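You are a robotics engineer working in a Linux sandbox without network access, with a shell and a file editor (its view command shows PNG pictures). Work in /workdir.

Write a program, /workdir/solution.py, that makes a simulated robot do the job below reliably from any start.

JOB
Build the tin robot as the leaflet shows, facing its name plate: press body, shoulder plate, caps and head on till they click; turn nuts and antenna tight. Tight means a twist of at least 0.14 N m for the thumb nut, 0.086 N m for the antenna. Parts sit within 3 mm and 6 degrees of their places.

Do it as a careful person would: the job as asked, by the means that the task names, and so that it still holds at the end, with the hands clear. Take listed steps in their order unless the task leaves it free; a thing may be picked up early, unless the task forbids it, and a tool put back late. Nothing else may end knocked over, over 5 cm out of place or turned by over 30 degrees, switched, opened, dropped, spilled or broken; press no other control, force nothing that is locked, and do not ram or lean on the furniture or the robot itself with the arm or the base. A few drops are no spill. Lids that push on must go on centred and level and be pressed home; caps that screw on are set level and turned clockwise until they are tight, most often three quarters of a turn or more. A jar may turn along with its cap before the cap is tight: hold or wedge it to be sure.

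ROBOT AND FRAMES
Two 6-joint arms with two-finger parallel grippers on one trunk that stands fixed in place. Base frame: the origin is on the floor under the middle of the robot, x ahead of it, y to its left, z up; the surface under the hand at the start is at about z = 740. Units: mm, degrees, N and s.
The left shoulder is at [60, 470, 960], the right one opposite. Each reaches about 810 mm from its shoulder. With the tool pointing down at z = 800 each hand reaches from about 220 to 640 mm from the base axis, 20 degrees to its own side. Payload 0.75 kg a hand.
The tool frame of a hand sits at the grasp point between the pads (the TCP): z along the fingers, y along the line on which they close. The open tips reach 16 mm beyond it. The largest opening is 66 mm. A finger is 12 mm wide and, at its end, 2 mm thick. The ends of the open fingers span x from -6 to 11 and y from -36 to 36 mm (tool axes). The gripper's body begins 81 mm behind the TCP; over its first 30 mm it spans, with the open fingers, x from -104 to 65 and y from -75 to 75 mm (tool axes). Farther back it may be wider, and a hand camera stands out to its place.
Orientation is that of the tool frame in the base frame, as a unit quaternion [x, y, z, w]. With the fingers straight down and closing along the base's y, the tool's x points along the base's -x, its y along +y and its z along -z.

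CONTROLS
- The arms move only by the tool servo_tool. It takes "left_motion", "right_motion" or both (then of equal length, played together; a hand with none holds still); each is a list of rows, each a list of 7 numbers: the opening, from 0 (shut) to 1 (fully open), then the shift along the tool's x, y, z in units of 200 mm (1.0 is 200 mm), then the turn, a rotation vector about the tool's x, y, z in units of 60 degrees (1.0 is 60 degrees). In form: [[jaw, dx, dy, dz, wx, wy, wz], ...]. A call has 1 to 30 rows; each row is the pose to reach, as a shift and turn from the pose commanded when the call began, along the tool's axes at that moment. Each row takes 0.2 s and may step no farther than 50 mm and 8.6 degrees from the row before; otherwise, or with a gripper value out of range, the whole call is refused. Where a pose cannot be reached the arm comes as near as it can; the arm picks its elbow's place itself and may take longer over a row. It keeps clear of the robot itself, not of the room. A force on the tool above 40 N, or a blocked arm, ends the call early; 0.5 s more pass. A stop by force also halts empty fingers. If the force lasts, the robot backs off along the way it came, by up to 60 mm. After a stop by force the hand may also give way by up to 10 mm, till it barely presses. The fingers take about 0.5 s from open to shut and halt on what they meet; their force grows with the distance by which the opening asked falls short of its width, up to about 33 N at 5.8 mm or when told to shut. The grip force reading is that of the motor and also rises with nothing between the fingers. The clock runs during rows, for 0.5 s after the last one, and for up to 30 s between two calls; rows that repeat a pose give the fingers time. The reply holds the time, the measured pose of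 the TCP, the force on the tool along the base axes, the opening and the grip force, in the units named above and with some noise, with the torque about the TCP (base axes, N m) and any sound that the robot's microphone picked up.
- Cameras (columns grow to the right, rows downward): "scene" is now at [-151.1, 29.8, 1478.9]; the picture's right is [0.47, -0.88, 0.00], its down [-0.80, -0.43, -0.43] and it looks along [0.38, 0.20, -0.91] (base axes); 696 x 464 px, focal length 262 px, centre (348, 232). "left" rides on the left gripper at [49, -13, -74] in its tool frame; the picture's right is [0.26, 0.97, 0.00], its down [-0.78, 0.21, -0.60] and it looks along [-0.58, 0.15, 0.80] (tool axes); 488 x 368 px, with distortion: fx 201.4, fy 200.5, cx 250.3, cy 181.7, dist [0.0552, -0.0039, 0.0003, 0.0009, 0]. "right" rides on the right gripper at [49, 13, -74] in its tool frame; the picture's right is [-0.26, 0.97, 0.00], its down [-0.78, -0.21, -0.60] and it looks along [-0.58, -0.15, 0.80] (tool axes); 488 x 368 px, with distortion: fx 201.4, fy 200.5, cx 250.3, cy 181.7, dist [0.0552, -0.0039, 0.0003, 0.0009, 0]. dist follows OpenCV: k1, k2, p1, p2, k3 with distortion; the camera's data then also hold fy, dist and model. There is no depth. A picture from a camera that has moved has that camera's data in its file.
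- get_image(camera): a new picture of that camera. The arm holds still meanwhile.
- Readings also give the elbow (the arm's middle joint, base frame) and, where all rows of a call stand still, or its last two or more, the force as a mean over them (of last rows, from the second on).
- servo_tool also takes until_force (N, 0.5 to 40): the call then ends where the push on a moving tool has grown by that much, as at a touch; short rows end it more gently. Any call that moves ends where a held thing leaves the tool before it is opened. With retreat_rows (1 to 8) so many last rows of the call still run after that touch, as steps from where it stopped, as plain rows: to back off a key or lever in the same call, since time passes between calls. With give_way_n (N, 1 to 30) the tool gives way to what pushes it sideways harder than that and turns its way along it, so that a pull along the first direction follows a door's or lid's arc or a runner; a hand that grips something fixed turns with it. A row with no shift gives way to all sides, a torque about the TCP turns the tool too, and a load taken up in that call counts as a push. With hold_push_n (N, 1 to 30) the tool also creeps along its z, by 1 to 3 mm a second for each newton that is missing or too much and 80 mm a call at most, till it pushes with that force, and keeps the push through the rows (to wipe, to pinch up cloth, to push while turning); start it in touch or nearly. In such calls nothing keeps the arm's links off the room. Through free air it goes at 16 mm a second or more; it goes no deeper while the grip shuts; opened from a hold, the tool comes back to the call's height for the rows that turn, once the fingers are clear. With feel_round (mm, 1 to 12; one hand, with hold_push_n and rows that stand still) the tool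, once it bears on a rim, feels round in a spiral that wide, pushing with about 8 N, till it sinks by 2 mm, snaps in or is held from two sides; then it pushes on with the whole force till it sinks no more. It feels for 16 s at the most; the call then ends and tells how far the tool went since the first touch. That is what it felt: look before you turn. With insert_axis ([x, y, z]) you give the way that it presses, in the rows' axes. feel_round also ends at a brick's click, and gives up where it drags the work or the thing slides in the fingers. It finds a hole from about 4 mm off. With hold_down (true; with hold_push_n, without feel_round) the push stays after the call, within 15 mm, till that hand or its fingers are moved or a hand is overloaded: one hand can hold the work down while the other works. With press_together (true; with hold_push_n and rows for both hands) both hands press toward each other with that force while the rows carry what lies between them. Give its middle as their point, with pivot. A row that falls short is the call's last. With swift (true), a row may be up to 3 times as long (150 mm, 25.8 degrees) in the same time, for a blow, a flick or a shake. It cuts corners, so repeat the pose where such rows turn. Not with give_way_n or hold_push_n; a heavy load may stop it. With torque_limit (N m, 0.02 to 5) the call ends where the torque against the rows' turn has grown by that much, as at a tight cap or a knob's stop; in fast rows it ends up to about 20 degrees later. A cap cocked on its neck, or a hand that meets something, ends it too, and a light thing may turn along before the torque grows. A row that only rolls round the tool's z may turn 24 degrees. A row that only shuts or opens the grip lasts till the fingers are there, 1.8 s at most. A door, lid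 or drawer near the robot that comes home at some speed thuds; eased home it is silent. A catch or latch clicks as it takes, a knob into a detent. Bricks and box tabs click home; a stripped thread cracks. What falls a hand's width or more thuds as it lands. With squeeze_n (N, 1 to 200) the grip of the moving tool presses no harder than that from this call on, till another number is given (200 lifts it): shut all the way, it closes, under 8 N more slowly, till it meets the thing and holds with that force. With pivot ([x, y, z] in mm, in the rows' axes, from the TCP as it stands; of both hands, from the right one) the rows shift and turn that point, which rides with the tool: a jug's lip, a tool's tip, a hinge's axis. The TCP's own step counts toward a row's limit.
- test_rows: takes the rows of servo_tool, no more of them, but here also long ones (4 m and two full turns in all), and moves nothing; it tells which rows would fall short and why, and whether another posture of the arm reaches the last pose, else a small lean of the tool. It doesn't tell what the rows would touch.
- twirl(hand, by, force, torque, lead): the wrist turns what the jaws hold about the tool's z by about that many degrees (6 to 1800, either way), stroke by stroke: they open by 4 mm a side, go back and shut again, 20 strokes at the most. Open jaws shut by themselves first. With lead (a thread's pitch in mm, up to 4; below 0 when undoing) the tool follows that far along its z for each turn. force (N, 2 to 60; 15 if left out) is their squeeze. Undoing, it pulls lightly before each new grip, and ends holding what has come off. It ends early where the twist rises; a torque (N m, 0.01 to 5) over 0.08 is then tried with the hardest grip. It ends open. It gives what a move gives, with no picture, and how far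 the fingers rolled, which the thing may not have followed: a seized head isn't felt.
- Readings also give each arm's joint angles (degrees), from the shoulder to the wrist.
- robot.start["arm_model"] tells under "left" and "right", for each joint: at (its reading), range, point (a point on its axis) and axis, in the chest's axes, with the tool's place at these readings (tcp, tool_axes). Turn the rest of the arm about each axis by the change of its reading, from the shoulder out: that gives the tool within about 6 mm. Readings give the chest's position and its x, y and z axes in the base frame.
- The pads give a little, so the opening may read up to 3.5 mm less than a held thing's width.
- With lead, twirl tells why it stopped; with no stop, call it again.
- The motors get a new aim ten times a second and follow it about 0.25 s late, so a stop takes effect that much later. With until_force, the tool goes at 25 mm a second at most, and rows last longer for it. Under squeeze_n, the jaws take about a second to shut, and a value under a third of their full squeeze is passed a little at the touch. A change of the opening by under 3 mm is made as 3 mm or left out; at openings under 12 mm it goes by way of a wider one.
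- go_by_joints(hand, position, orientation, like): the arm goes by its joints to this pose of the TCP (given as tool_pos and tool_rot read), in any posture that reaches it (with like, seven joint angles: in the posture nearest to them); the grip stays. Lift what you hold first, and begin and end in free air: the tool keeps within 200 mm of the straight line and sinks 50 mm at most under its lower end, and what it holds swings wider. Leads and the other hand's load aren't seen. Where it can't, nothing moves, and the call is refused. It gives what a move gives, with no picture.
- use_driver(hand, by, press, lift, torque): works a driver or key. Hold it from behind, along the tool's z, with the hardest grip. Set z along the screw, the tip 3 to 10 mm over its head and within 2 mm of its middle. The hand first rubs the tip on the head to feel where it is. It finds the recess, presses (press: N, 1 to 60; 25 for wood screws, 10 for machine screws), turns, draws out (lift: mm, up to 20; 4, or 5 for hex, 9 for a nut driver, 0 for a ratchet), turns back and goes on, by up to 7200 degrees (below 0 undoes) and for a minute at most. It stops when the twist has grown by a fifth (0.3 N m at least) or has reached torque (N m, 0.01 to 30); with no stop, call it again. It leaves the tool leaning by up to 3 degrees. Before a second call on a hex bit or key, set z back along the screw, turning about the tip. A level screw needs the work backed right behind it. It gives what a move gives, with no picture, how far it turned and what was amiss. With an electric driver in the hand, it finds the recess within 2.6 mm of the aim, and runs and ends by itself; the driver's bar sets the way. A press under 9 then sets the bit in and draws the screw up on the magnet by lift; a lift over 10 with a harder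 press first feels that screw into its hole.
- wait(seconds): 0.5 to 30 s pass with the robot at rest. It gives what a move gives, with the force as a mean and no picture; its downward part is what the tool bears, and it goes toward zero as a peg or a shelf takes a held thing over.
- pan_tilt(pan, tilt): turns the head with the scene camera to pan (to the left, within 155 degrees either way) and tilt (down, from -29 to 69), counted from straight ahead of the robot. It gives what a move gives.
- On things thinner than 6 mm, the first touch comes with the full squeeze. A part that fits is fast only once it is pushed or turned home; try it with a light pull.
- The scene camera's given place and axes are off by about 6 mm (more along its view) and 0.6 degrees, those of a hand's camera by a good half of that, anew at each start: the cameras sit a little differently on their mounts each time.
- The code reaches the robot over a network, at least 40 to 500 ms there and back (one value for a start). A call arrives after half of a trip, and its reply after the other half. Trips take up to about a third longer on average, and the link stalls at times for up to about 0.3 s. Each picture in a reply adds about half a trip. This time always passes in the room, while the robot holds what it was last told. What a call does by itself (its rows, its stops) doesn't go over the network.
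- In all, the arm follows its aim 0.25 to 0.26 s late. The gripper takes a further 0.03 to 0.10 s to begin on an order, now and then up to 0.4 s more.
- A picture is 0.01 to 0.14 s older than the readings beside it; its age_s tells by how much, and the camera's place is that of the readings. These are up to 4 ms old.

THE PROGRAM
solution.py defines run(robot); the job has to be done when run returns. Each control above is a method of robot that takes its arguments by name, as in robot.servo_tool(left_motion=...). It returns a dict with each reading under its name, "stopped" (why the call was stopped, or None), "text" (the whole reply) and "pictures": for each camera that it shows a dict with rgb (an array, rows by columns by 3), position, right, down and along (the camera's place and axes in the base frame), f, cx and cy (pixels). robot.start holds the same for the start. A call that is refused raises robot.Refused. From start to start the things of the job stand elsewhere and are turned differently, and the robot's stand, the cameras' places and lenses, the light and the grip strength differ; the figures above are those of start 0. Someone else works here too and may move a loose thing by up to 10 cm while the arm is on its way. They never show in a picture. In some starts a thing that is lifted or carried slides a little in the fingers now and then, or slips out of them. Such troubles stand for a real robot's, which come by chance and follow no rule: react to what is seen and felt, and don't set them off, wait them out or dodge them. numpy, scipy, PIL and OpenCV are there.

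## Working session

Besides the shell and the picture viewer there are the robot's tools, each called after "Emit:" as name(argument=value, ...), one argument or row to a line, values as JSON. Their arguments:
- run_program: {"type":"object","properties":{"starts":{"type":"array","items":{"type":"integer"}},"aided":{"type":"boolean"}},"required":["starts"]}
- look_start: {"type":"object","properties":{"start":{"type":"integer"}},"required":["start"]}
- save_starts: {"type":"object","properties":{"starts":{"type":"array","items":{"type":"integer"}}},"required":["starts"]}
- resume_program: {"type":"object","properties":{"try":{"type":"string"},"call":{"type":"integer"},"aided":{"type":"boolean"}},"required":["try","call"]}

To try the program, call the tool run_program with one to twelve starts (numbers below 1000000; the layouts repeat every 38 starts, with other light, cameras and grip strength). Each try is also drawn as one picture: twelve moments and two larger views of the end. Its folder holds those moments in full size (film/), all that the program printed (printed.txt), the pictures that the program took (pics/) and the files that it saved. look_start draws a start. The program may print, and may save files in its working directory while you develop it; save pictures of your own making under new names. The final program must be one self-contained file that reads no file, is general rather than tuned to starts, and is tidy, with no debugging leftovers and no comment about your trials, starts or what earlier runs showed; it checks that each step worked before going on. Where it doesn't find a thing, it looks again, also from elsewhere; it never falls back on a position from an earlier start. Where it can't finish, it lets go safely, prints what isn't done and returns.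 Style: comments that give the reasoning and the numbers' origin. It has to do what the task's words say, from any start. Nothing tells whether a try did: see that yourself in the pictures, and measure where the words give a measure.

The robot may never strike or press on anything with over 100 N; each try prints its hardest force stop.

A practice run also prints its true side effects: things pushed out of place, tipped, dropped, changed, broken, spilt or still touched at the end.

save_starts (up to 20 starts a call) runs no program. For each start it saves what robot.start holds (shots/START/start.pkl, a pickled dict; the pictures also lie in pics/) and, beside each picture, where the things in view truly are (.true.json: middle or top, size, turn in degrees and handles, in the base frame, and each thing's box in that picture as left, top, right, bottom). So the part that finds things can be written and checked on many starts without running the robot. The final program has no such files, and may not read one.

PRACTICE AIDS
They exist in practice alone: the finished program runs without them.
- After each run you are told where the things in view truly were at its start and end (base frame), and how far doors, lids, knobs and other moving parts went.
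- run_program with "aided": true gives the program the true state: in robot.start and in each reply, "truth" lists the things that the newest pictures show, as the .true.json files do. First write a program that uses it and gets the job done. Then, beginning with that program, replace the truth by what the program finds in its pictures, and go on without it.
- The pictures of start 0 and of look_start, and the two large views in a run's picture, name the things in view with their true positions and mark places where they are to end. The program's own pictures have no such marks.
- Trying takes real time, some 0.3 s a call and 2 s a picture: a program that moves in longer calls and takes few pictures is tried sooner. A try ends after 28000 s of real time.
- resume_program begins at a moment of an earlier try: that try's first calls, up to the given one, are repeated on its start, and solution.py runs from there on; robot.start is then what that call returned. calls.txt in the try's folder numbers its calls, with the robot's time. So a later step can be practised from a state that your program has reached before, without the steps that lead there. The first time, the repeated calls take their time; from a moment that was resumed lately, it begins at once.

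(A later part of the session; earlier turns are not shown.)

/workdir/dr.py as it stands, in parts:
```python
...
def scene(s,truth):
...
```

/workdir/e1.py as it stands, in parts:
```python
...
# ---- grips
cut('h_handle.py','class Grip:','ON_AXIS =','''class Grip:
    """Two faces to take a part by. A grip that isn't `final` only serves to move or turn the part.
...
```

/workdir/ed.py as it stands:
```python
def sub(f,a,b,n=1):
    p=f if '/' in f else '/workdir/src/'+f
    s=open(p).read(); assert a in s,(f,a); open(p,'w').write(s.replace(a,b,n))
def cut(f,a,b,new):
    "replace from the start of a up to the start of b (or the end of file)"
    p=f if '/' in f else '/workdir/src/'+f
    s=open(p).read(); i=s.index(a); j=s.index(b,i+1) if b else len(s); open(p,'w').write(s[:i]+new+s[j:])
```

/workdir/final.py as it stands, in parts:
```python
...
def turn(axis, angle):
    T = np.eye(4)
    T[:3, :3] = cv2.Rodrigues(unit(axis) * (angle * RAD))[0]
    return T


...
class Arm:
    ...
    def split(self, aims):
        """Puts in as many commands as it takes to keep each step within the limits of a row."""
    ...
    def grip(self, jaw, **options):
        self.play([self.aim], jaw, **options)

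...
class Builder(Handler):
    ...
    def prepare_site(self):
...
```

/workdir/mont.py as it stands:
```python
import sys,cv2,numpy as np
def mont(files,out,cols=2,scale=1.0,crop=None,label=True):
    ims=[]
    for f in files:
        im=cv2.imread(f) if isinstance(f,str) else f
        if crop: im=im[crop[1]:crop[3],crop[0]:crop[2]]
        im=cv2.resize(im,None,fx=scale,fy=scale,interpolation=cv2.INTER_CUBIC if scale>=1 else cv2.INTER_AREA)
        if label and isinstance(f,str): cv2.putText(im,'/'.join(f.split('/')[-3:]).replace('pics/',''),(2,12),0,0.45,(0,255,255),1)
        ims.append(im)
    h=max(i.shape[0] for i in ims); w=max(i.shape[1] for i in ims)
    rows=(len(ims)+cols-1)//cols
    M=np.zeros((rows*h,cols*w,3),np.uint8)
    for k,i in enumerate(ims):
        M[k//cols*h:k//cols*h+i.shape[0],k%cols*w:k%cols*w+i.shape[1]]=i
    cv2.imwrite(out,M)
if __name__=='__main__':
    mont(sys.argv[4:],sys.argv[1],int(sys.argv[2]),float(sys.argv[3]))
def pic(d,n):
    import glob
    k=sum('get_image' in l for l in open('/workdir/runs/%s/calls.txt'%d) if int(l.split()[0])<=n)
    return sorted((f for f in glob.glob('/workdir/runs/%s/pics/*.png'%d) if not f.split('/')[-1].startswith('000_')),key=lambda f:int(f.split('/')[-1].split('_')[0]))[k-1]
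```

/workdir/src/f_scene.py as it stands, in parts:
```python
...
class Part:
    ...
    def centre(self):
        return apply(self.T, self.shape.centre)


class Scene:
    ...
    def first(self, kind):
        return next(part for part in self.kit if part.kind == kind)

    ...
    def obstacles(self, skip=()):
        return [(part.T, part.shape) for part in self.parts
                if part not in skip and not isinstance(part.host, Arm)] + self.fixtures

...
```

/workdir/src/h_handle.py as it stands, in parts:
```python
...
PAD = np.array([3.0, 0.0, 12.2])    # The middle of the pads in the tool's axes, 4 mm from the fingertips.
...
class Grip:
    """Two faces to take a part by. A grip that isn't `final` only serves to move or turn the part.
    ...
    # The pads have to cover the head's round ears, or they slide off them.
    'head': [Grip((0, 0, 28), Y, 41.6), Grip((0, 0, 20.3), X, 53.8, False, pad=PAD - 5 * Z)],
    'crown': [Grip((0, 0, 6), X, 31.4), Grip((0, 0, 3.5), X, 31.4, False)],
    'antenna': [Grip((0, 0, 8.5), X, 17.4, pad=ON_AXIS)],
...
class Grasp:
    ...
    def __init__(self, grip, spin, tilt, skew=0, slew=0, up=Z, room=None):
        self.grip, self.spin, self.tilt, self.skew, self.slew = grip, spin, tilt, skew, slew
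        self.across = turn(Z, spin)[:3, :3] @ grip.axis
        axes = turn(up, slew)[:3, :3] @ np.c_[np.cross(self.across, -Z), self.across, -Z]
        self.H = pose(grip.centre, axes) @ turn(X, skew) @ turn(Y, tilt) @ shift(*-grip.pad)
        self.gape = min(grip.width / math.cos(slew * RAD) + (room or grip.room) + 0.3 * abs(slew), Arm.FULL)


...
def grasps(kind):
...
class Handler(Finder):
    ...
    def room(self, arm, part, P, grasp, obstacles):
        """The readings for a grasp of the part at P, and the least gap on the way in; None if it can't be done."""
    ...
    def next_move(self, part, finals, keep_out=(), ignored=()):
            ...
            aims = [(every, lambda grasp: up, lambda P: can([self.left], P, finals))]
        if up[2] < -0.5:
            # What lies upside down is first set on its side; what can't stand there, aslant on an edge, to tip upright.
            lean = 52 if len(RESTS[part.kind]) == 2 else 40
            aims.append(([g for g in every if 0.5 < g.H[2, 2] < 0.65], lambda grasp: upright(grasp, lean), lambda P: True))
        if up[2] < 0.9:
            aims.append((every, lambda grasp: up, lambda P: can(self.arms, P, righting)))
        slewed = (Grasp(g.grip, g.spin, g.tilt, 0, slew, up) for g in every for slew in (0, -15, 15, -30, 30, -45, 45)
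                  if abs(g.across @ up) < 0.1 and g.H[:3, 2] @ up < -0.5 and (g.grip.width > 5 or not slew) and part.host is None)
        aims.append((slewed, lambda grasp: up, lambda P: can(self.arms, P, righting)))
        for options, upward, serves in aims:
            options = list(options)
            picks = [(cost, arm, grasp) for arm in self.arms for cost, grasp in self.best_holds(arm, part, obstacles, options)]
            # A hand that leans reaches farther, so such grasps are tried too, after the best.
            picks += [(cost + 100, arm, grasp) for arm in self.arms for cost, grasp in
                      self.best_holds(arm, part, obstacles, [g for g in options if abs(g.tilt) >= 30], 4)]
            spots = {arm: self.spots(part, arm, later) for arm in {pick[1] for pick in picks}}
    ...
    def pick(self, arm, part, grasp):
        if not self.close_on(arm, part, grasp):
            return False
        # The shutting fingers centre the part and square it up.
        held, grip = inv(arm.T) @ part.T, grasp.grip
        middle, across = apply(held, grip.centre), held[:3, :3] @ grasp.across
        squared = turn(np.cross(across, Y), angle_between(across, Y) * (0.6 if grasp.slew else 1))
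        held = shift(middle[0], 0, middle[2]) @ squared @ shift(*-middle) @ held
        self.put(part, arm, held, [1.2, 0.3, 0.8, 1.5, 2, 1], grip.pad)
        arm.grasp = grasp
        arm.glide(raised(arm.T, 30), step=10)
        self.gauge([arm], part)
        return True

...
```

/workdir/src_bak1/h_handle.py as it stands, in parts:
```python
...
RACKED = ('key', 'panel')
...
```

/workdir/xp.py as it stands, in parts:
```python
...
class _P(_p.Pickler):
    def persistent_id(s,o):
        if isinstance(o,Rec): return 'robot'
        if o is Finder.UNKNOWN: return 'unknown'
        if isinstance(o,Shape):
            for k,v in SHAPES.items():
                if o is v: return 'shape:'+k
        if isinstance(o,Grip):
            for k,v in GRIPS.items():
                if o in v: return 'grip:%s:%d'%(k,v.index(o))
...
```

View /workdir/v/a.png

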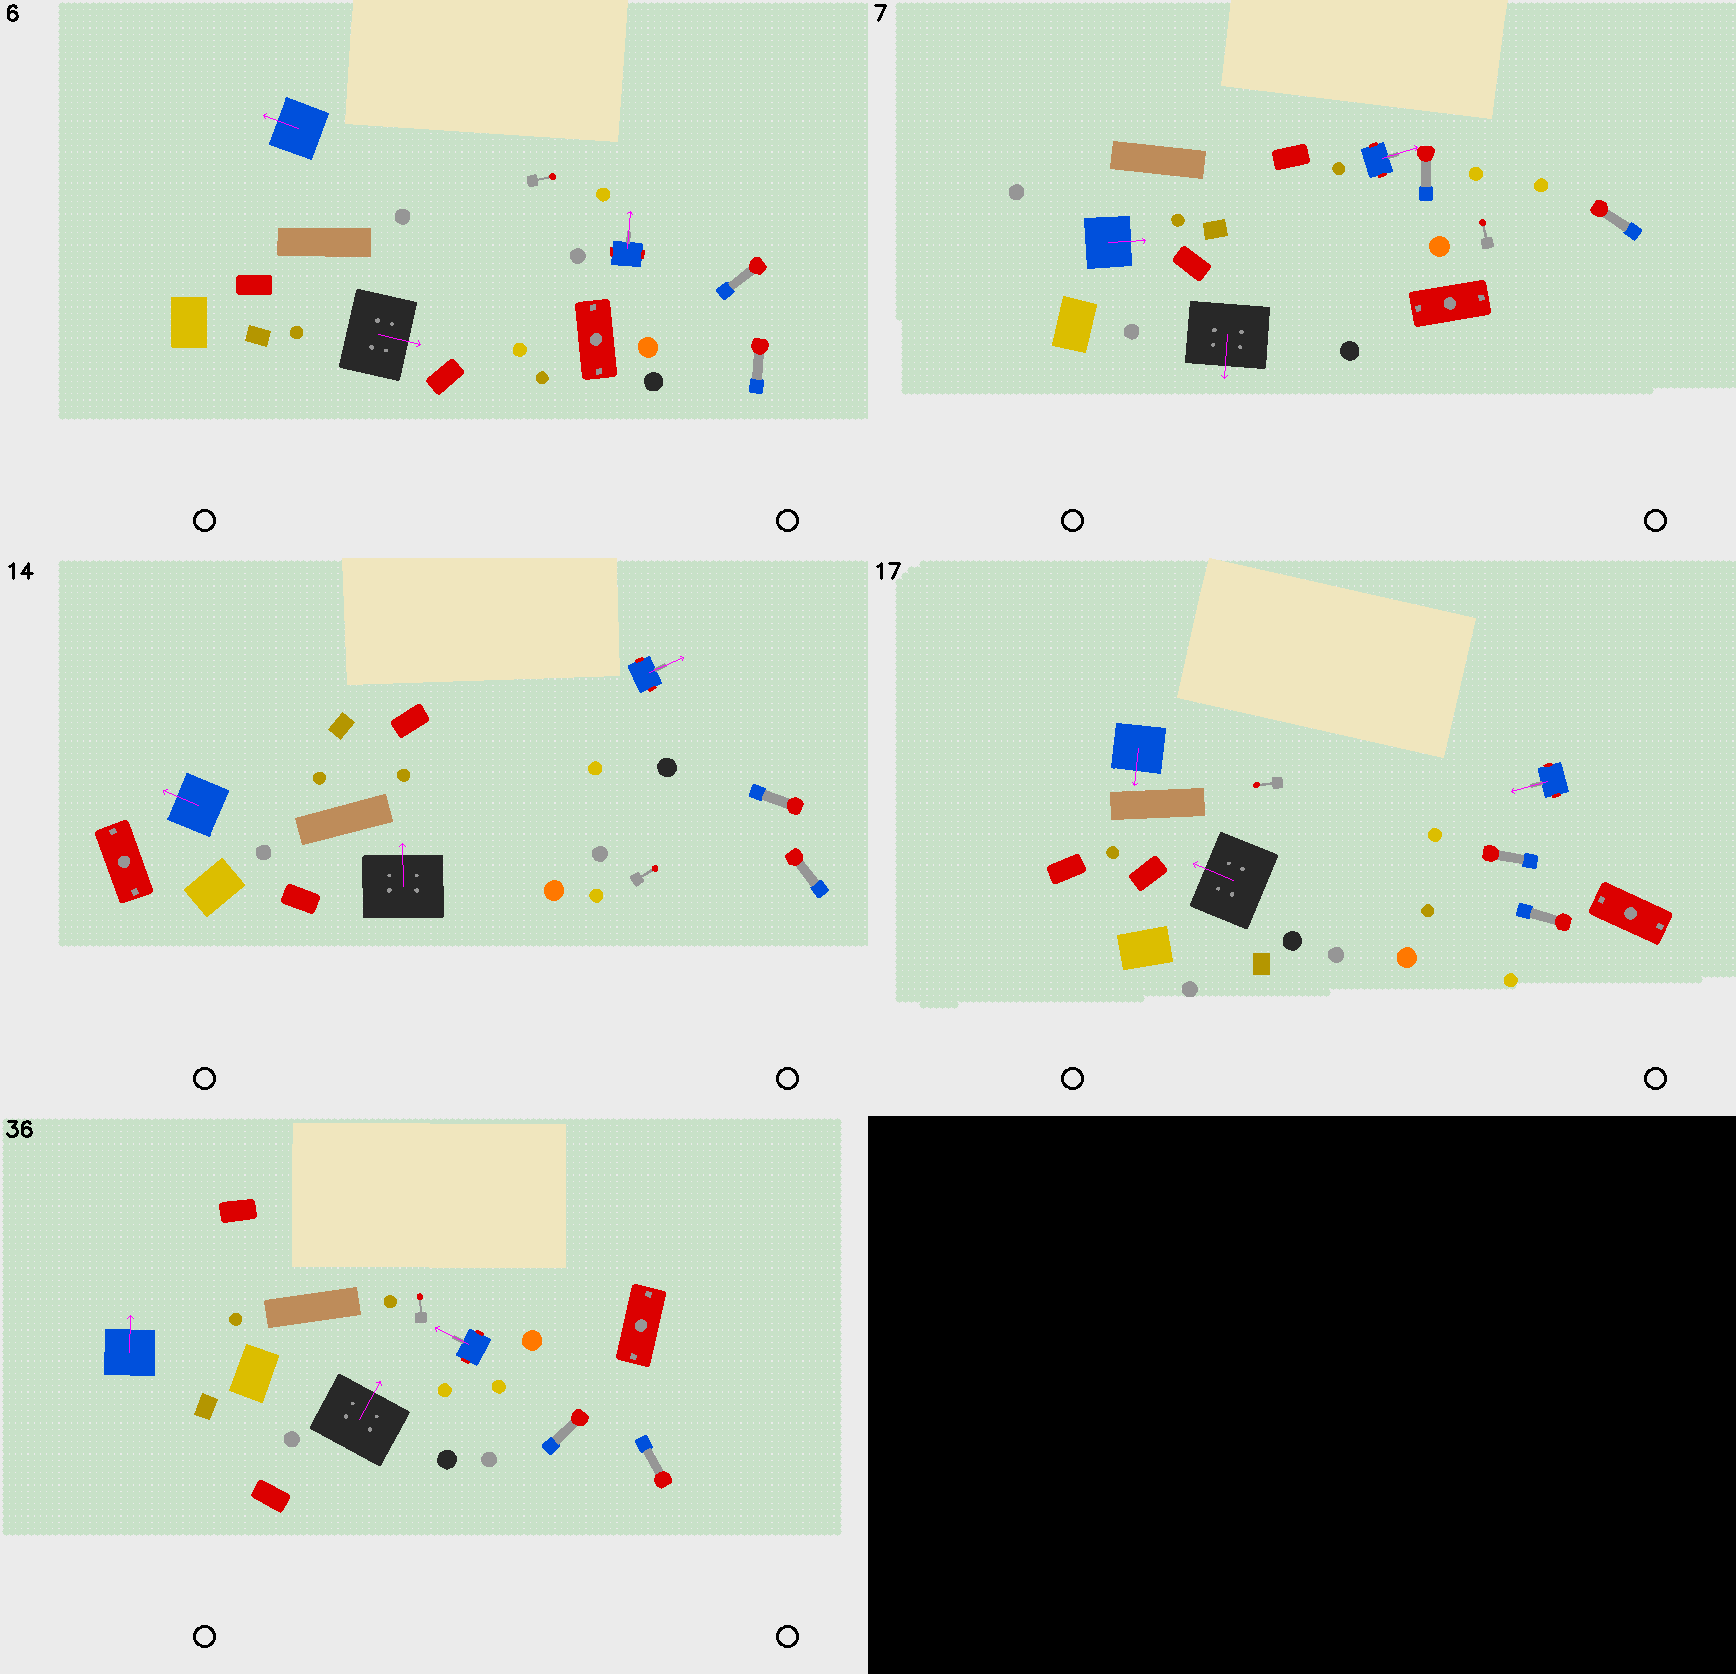

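```bash
cd /workdir && python - <<'E'
from dr import *
for s in (17,36):
    sc=scene(s,0); 
    try: sc.prepare_site()
    except Trouble as e: pass
    p=sc.first('body'); print(s)
    for g in grasps('body'):
        T=p.T@g.H
        if -T[2,2]>math.cos(56*RAD) and abs(T[2,1])<.2 and g.grip.centre[1]>0:
            w=why(sc,sc.left,p,g)
            if not w.startswith('ik') and float(w.split()[3])>-.5: print('  ',g.grip.centre,g.spin,g.tilt,w,bool(sc.room(sc.left,p,p.T,g,sc.obstacles([p]))))
E
```

```text
17
36
```

```bash
cd /workdir && python - <<'E'
from dr import *
for s in (17,36):
    sc=scene(s,0); 
    p=sc.first('body'); print(s,p.T[2,:3])
    for g in grasps('body'):
        T=p.T@g.H
        if -T[2,2]>math.cos(56*RAD) and abs(T[2,1])<.2 and g.grip.centre[0]>0 and g.grip.centre@p.T[2,:3]>0 and abs(g.H[2,2])>.55:
            w=why(sc,sc.left,p,g)
            print('  ',g.grip.centre,g.spin,g.tilt,w,bool(sc.room(sc.left,p,p.T,g,sc.obstacles([p]))))
E
```

```text
17 [-0.  1. -0.]
   [38. 12. 66.] 0 -140 ik False
   [38. 12. 66.] 0 -130 ik False
   [38. 12. 66.] 0 -50 ik False
   [38. 12. 66.] 0 -40 ik False
   [38. 12. 66.] 0 -55 ik False
   [38. 12. 66.] 0 -45 ik False
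   [38. 12. 66.] 180 40 ik False
   [38. 12. 66.] 180 50 ik False
   [38. 12. 66.] 180 130 ik False
   [38. 12. 66.] 180 140 ik False
   [38. 12. 66.] 180 45 ik False
   [38. 12. 66.] 180 55 ik False
   [38. 12.  6.] 0 -140 ik False
   [38. 12.  6.] 0 -130 ik False
   [38. 12.  6.] 0 -50 ik False
   [38. 12.  6.] 0 -40 ik False
   [38. 12.  6.] 0 -55 low 35.4 self -5.9 fix 30.0 tab 49.9 False
   [38. 12.  6.] 0 -45 ik False
   [38. 12.  6.] 180 40 ik False
   [38. 12.  6.] 180 50 ik False
   [38. 12.  6.] 180 130 ik False
   [38. 12.  6.] 180 140 ik False
   [38. 12.  6.] 180 45 ik False
   [38. 12.  6.] 180 55 low 34.8 self -5.6 fix 30.0 tab 51.2 False
36 [-0.  1.  0.]
   [38. 12. 66.] 0 -140 ik False
   [38. 12. 66.] 0 -130 low 34.6 self -6.4 fix 30.0 tab 49.5 False
   [38. 12. 66.] 0 -50 ik False
   [38. 12. 66.] 0 -40 ik False
   [38. 12. 66.] 0 -55 ik False
   [38. 12. 66.] 0 -45 ik False
   [38. 12. 66.] 180 40 ik False
   [38. 12. 66.] 180 50 ik False
   [38. 12. 66.] 180 130 low 35.4 self -7.0 fix 30.0 tab 45.7 False
   [38. 12. 66.] 180 140 ik False
   [38. 12. 66.] 180 45 ik False
   [38. 12. 66.] 180 55 ik False
   [38. 12.  6.] 0 -140 ik False
   [38. 12.  6.] 0 -130 low 34.6 self -2.9 fix 30.0 tab 49.5 False
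   [38. 12.  6.] 0 -50 ik2 False
   [38. 12.  6.] 0 -40 ik False
   [38. 12.  6.] 0 -55 low 35.4 self -5.9 fix 30.0 tab 50.0 False
   [38. 12.  6.] 0 -45 ik False
   [38. 12.  6.] 180 40 ik False
   [38. 12.  6.] 180 50 ik2 False
   [38. 12.  6.] 180 130 low 35.3 self -3.7 fix 30.0 tab 45.6 False
   [38. 12.  6.] 180 140 ik False
   [38. 12.  6.] 180 45 ik False
   [38. 12.  6.] 180 55 low 34.8 self -5.6 fix 30.0 tab 51.3 False
```

```bash
cd /workdir && python - <<'E'
from ed import *
sub('h_handle.py'," and (g.grip.width > 5 or not slew) and part.host is None)"," and (part.kind not in RACKED or not slew) and part.host is None)")
sub('h_handle.py','''        self.across = turn(Z, spin)[:3, :3] @ grip.axis
        axes = turn(up, slew)[:3, :3] @ np.c_[np.cross(self.across, -Z), self.across, -Z]
''','''        pole = X if grip.axis is Z else Z
        self.across = turn(pole, spin)[:3, :3] @ grip.axis
        axes = turn(up, slew)[:3, :3] @ np.c_[np.cross(self.across, -pole), self.across, -pole]
''')
sub('h_handle.py','''    'head': [Grip((0, 0, 28), Y, 41.6), Grip((0, 0, 20.3), X, 53.8, False, pad=PAD - 5 * Z)],
''','''    # Lying, it can also be taken by its top and bottom, above its rod.
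    'head': [Grip((0, 0, 28), Y, 41.6), Grip((0, 0, 20.3), X, 53.8, False, pad=PAD - 5 * Z)]
    + [Grip((*spot, 18.5), Z, 37, False) for spot in ((0, 11), (0, -11), (12, 0), (-12, 0))],
''')
sub('xp.py',"if isinstance(o,Grip):","if isinstance(o,Grip):")
E
python dr.py 0 6 7 14 > o1.txt & python dr.py 0 17 36 35 > o2.txt; wait; cat o1.txt o2.txt
```

```text
6 fool hipl DRAG | legr bodls-30 bodl shor armr armr capr rinr hear hear cror antrs-30 antr [] 16
7 legl nutl motl DRAG DRAG | fool nutl bodl shol armr armr capr capr hear hear cror antr antr [] 14
14 fool legl nutl shol DRAG DRAG DRAG | fool legr bodl motl armr armr capr capr rinr hear hear cror antr [] 24
17 legl nutl motl DRAG | nutr bodls15 bodl shor armr armr capr capr hear antl antr [] 22
36 hipl DRAG antl | fools-15 nutl bodls-45 bodl shor shol armr armr capr capr heal heal cror antr [] 48
35 hipl DRAG | nutl bodl bodl shor armr armr capl hear crol antr antl [] 24Traceback (most recent call last):
  File "<stdin>", line 14, in <module>
  File "/workdir/ed.py", line 3, in sub
    s=open(p).read(); assert a in s,(f,a); open(p,'w').write(s.replace(a,b,n))
      ~~~~^^^
FileNotFoundError: [Errno 2] No such file or directory: '/workdir/src/xp.py'
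```

```bash
cd /workdir && python - <<'E'
from ed import *
sub('h_handle.py',"(0.6 if grasp.slew else 1))","(0.6 if grasp.slew and grip.width > 5 else 1))")
E
for f in runs/0[3-6]*_start*/out.txt; do case $f in *start100*) continue;; esac; grep -n "has left the fingers\|not seen in the fingers\|left the tool\|slipped" $f | head -4 | while IFS=: read n rest; do echo "$f :: $(head -$n $f | grep ' move \|CHECKPOINT held\|lined up\|peck\|in place\|grasp miss\|in hand' | tail -2 | sed 's/  */ /g' | cut -c1-45 | tr '\n' ';') => $(echo $rest | cut -c1-110)"; done; done | head -40; grep -v ' fit ' runs/060_start1003/out.txt | awk '$1>=470 && $1<=530' | sed 's/  */ /g' | cut -c1-170 | head -30
```

```text
runs/051_start0/out.txt :: 800 in hand [-0.24 -0.97 -0.16 -0.26 -0.35 0.;800 in place 2.66 [-0.41 0.43 0. -0.31 0.23 -; => 831 >> servo_tool stopped in row 18 (left hand): the held thing left the tool; the commanded pose is now the m
runs/051_start2/out.txt :: 134 in hand [ 0.06 -1.6 1.63 -0.03 -0.03 0.46;141 grasp miss [-1.39 -1.62 -1.1 -0.08 0.07 0; => 143 >> servo_tool stopped in row 23 (left hand): the held thing left the tool; the commanded pose is now the m
runs/051_start2/out.txt :: 134 in hand [ 0.06 -1.6 1.63 -0.03 -0.03 0.46;141 grasp miss [-1.39 -1.62 -1.1 -0.08 0.07 0; => 143 CHECKPOINT TROUBLE the left arm was stopped: stopped in row 23 (left hand): the held thing left the tool; 
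runs/054_start1/out.txt :: 879 in hand [-0.08 -0.17 2.08 -0.23 -0.13 -0.;879 in place 3.52 [0.82 0.31 0. 0.08 0.67 0.0; => 910 >> servo_tool stopped in row 6 (left hand): the held thing left the tool; the commanded pose is now the me
runs/054_start1/out.txt :: 879 in hand [-0.08 -0.17 2.08 -0.23 -0.13 -0.;879 in place 3.52 [0.82 0.31 0. 0.08 0.67 0.0; => 917 >> servo_tool stopped in row 2 (left hand): the held thing left the tool; the commanded pose is now the me
runs/054_start1/out.txt :: 879 in hand [-0.08 -0.17 2.08 -0.23 -0.13 -0.;879 in place 3.52 [0.82 0.31 0. 0.08 0.67 0.0; => 927 >> servo_tool stopped in row 7 (left hand): the held thing left the tool; the commanded pose is now the me
runs/054_start1/out.txt :: 879 in hand [-0.08 -0.17 2.08 -0.23 -0.13 -0.;879 in place 3.52 [0.82 0.31 0. 0.08 0.67 0.0; => 944 >> servo_tool stopped in row 5 (left hand): the held thing left the tool; the commanded pose is now the me
runs/054_start2/out.txt :: 59 move head right [ 0. 0. 20.3] 180 50 [482.;63 grasp miss [-0.92 0.06 -0.7 0.08 -0.01 0.1; => 65 CHECKPOINT TROUBLE the head has left the fingers real 154
runs/054_start2/out.txt :: 63 grasp miss [-0.92 0.06 -0.7 0.08 -0.01 0.1;77 grasp miss [-0.24 0.2 -0.76 0.04 -0.25 -0.; => 79 >> servo_tool stopped in row 16 (left hand): the held thing left the tool; the commanded pose is now the me
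runs/054_start2/out.txt :: 63 grasp miss [-0.92 0.06 -0.7 0.08 -0.01 0.1;77 grasp miss [-0.24 0.2 -0.76 0.04 -0.25 -0.; => 79 CHECKPOINT TROUBLE the left arm was stopped: stopped in row 16 (left hand): the held thing left the tool; t
runs/054_start3/out.txt :: 870 in hand [ 0.13 -0.09 0.77 -0.2 -0.82 0.52;870 in place 2.77 [-0. 0.1 0. -0.04 0.14 0.26; => 895 >> servo_tool stopped in row 19 (left hand): the held thing left the tool; the commanded pose is now the m
runs/054_start3/out.txt :: 870 in hand [ 0.13 -0.09 0.77 -0.2 -0.82 0.52;870 in place 2.77 [-0. 0.1 0. -0.04 0.14 0.26; => 912 >> servo_tool stopped in row 10 (left hand): the held thing left the tool; the commanded pose is now the m
runs/054_start5/out.txt :: 86 in hand [-1.41 -1.23 -0.23 -0.66 0.75 0.06;93 grasp miss [ 0.24 1.36 -0.25 -0.12 -0.12 -; => 95 >> servo_tool stopped in row 26 (left hand): the held thing left the tool; the commanded pose is now the me
runs/054_start5/out.txt :: 86 in hand [-1.41 -1.23 -0.23 -0.66 0.75 0.06;93 grasp miss [ 0.24 1.36 -0.25 -0.12 -0.12 -; => 95 CHECKPOINT TROUBLE the left arm was stopped: stopped in row 26 (left hand): the held thing left the tool; t
runs/054_start5/out.txt :: 900 in hand [-0.88 0.47 -0.38 0.3 -0.5 0.46] ;900 in place 2.58 [ 0.36 -0.32 0. -0.25 -0.05; => 931 >> servo_tool stopped in row 8 (left hand): the held thing left the tool; the commanded pose is now the me
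runs/056_start40/out.txt :: 187 in hand [-0.18 -0.1 0.99 0.14 -0.19 0.02];187 CHECKPOINT held leg real 456; => 188 >> servo_tool stopped in row 7 (left hand): the held thing left the tool; the commanded pose is now the me
runs/056_start40/out.txt :: 187 in hand [-0.18 -0.1 0.99 0.14 -0.19 0.02];187 CHECKPOINT held leg real 456; => 188 CHECKPOINT TROUBLE the left arm was stopped: stopped in row 7 (left hand): the held thing left the tool; t
runs/056_start45/out.txt :: 492 peck depth 1.0 push 16.8 [ 0.69 0.85 0. 0;501 in hand [-0.07 1. -4.31 4.1 0.3 -0.04] 35; => 504 >> servo_tool stopped in row 24 (left hand): the held thing left the tool; the commanded pose is now the m
runs/056_start45/out.txt :: 492 peck depth 1.0 push 16.8 [ 0.69 0.85 0. 0;501 in hand [-0.07 1. -4.31 4.1 0.3 -0.04] 35; => 504 CHECKPOINT TROUBLE the left arm was stopped: stopped in row 24 (left hand): the held thing left the tool; 
runs/059_start13/out.txt :: 397 in hand [ 0.74 -1.59 0.77 0.14 0.04 -0.06;397 in place 6.78 [-0.27 0.59 0. -0.42 0.28 -; => 446 >> servo_tool stopped in row 18 (left hand): the held thing left the tool; the commanded pose is now the m
runs/060_start2010/out.txt :: 883 grasp miss [-2.59 0.68 1.19 -0.02 -0.23 -;886 in hand [ 0. -2.07 8.93 -12.79 -0. 0. ] 5; => 886 CHECKPOINT TROUBLE the head is not seen in the fingers real 2438
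470 grasp miss [-0.61 -0.13 0.65 0.07 0.12 0.27] [-1.1 1.2 0.9] [ 0.03 0.15 -0.05 0.03 0.14 0.14]
473 in hand [-0.03 0.09 1.16 0.18 0.15 0.04] 40.90
475 >> servo_tool heard: thud
479 DROP head h 161 [440. 75.] []
482 lead [376.64 297.2 752. ] 1 ['head']
484 CHECKPOINT view real 663
484 blob 2918 [380. 294.] 
486 CHECKPOINT view real 668
486 blob 3006 [394. 304.] 
486 blob 2051 [390. 296.] 
486 blob 117 [361. 298.] 
486 blob 400 [439. 348.] motor y+ 56 g408 q0.44 l28 | motor z- 57 g505 q0.52 l-28 | motor x- -120 g497 q0.50 l-52
486 blob 491 [257. 324.] 
488 CHECKPOINT view real 682
488 blob 3925 [523. 423.] hip z+ 0 g4995 q0.96 l1013 | motor x- 0 g3675 q0.95 l-1013 | motor y+ 3 g3496 q0.97 l-1224
488 found hip [546.12 432.66 745.5 ] [ 0. -0. 1.] 0.08
488 blob 1722 [376. 387.] foot z+ 160 g2044 q0.98 l0 | foot z- -19 g2035 q0.98 l0 | foot z- 159 g1974 q0.94 l-76
488 blob 918 [378. 299.] 
490 CHECKPOINT view real 689
490 blob 1814 [389. 291.] 
490 blob 130 [255. 118.] 
490 blob 121 [364. 282.] 
492 CHECKPOINT view real 695
492 blob 2176 [370. 304.] 
492 blob 317 [506. 255.] cap y+ 175 g88 q0.47 l80 | cap y+ -25 g169 q0.42 l-80 | cap z+ 0 g167 q0.42 l-81
492 blob 40 [396. 390.] 
495 CHECKPOINT view real 704
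495 blob 1482 [369. 291.] head z+ 0 g2016 q0.76 l5 | head y+ 1 g2067 q0.78 l-5 | head z+ 179 g1969 q0.74 l-53
495 blob 91 [391. 282.] 
499 lead [377.45 296.84 752. ] 1 ['head']
```

```bash
cd /workdir && python - <<'E'
from mont import *
d='060_start1003'
ims=[cv2.resize(cv2.imread(pic(d,n)),(610,460)) for n in (484,486,490,492,495)]
mont(ims,'v/a.png',3)
E
grep -v ' fit ' runs/060_start1003/out.txt | awk '($1>=885 && $1<=935) || ($1>=1080 && $1<=1090) || ($1>=1330 && $1<=1345)' | grep -v 'view real\| lead ' | sed 's/  */ /g' | cut -c1-170 | head -50
```

```text
886 in hand [-0.24 -0.66 0.63 -0.56 0.08 0.07] 55.50
892 DROP body h 116 [560. 450.] [([462.0, 400.0, 768.0], 70.0, 90)]
897 blob 10206 [458. 392.] body y+ -110 g12111 q0.92 l0 | body y+ 69 g12160 q0.92 l0 | body x- 69 g11014 q0.93 l-646
899 blob 5943 [470. 402.] body y+ 69 g7499 q0.91 l37 | body y+ -29 g6752 q0.90 l-37 | body y+ 149 g6735 q0.90 l-50
899 found body [458.69 396.12 768. ] [-0. 1. 0.] 69.78
899 believed body [458.69 396.12 768. ] [-0. 1. 0.]
899 move body left [-38. -12. 66.] 0 -55 0 [458.69 396.12 768. ] [560.1 399. 768. ]
902 grasp miss [-0.75 0.65 -1.39 -0.12 -0.23 -0.02] [10.1 -2.2 -3.4] [ 0.17 0.05 0.09 -0.02 -0.04 0.24]
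905 in hand [ 0.09 -0.64 -1.09 0.64 0.01 -0.51] 3.20
907 in hand [-0.11 -0.33 -1.03 0.28 0.17 -0.36] 3.20
908 set down miss [-0.19 -1.28 -0.11 0.32 -0.05 0.32] [-6.8 -1.3 2.2]
910 move body left [-38. -12. 66.] 0 -50 0 [561.19 435.27 768.01] [563.94 439.85 744.86]
914 grasp miss [-0.26 -0.51 -1.1 0.17 -0.12 0.11] [ 0. -0.5 1.9] [ 0.15 0.02 0.1 -0.03 -0.07 0.22]
917 in hand [-0.02 -0.17 -0.61 -0.16 -0.18 -0.13] 3.20
920 in hand [-0.66 -1.67 -1.28 -0.11 0.46 -0.87] 3.20
921 set down miss [-0.96 -2.21 0.98 0.18 -0.1 -0.18] [-4.8 1.5 3.7]
923 move body left [ 0. 0. 62.] 0 0 0 [561.34 440.19 776. ] False
928 grasp miss [ 0.67 -0.41 0.7 -0.15 -0.04 0.05] [-0.7 0.9 2.7] [ 0.16 -0.02 0.22 -0.07 -0.19 0.23]
931 in hand [ 2.64 0.83 3.47 0.85 -0.36 0.14] 55.20
931 RECOVERED body calls 39 believed yaw -34 [([563.0, 444.0, 808.0], -34.0, 180)]
933 set down miss [-0.22 1.34 -0.21 0.23 0.11 -0.02] [-0.9 0. 5.9]
1081 blob 451 [429. 156.] 
1083 blob 3043 [408. 288.] 
1083 blob 377 [431. 160.] 
1085 blob 1302 [350. 68.] crown z+ 0 g1513 q0.95 l0 | crown z- -2 g1510 q0.94 l0 | crown y+ 65 g1375 q0.91 l-96
1085 blob 672 [429. 168.] 
1088 blob 4908 [518. 138.] rack z+ 91 g4763 q0.65 l1 | rack z+ -88 g5006 q0.69 l-1
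1088 blob 2364 [381. 299.] 
1088 blob 779 [375. 376.] 
1088 blob 326 [431. 163.] leg y+ 179 g1166 q0.94 l99
1088 found leg [411.83 160.64 751.93] [0. 1. 0.] 179.15
1088 believed leg [411.83 160.64 751.93] [0. 1. 0.]
1088 CHECKPOINT TROUBLE no hand can get at the leg real 2008
1331 blob 716 [457. 184.] crown y+ 31 g618 q0.89 l0 | crown y+ -148 g609 q0.87 l0
1331 blob 51 [427. 129.] antenna y+ 129 g267 q0.82 l196 | antenna y+ -50 g48 q0.14 l-196
1333 blob 1873 [409. 286.] 
1333 blob 873 [455. 185.] 
1335 blob 3437 [251. 159.] 
1335 blob 1692 [443. 178.] crown y+ 34 g795 q0.92 l0 | crown y+ -145 g772 q0.89 l0
1335 blob 673 [457. 191.] crown y+ 31 g792 q0.92 l0 | crown y+ -148 g769 q0.89 l0 | cap y+ 12 g476 q0.98 l-543
1338 blob 2217 [395. 372.] foot z- -18 g2188 q0.79 l0 | foot z+ 160 g2189 q0.79 l0 | foot z- 160 g2143 q0.78 l-34
1338 blob 1024 [387. 294.] 
1338 blob 859 [454. 185.] crown y+ 33 g537 q0.83 l0 | crown y+ -146 g528 q0.83 l0
1338 hunch crown [456.11 192.15 755.61]
1338 believed crown [458.93 188.02 755.61] [0. 1. 0.]
1338 move crown left [0. 0. 6.] 0 -100 0 [458.93 188.02 755.61] [421.79 318.83 755.61]
1340 move crown left [0. 0. 3.5] 0 -110 0 [458.76 187.99 755.62] [420.08 315.87 755.61]
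1344 grasp miss [-5.06 6.16 -4.48 -0.87 -0.9 -0.11] [-1.8 3. 4.2] [ 0.02 -0.1 -0.02 -0.1 -0.2 0.33]
1345 CHECKPOINT TROUBLE the fingers met something on the way to the crown real 2528
```

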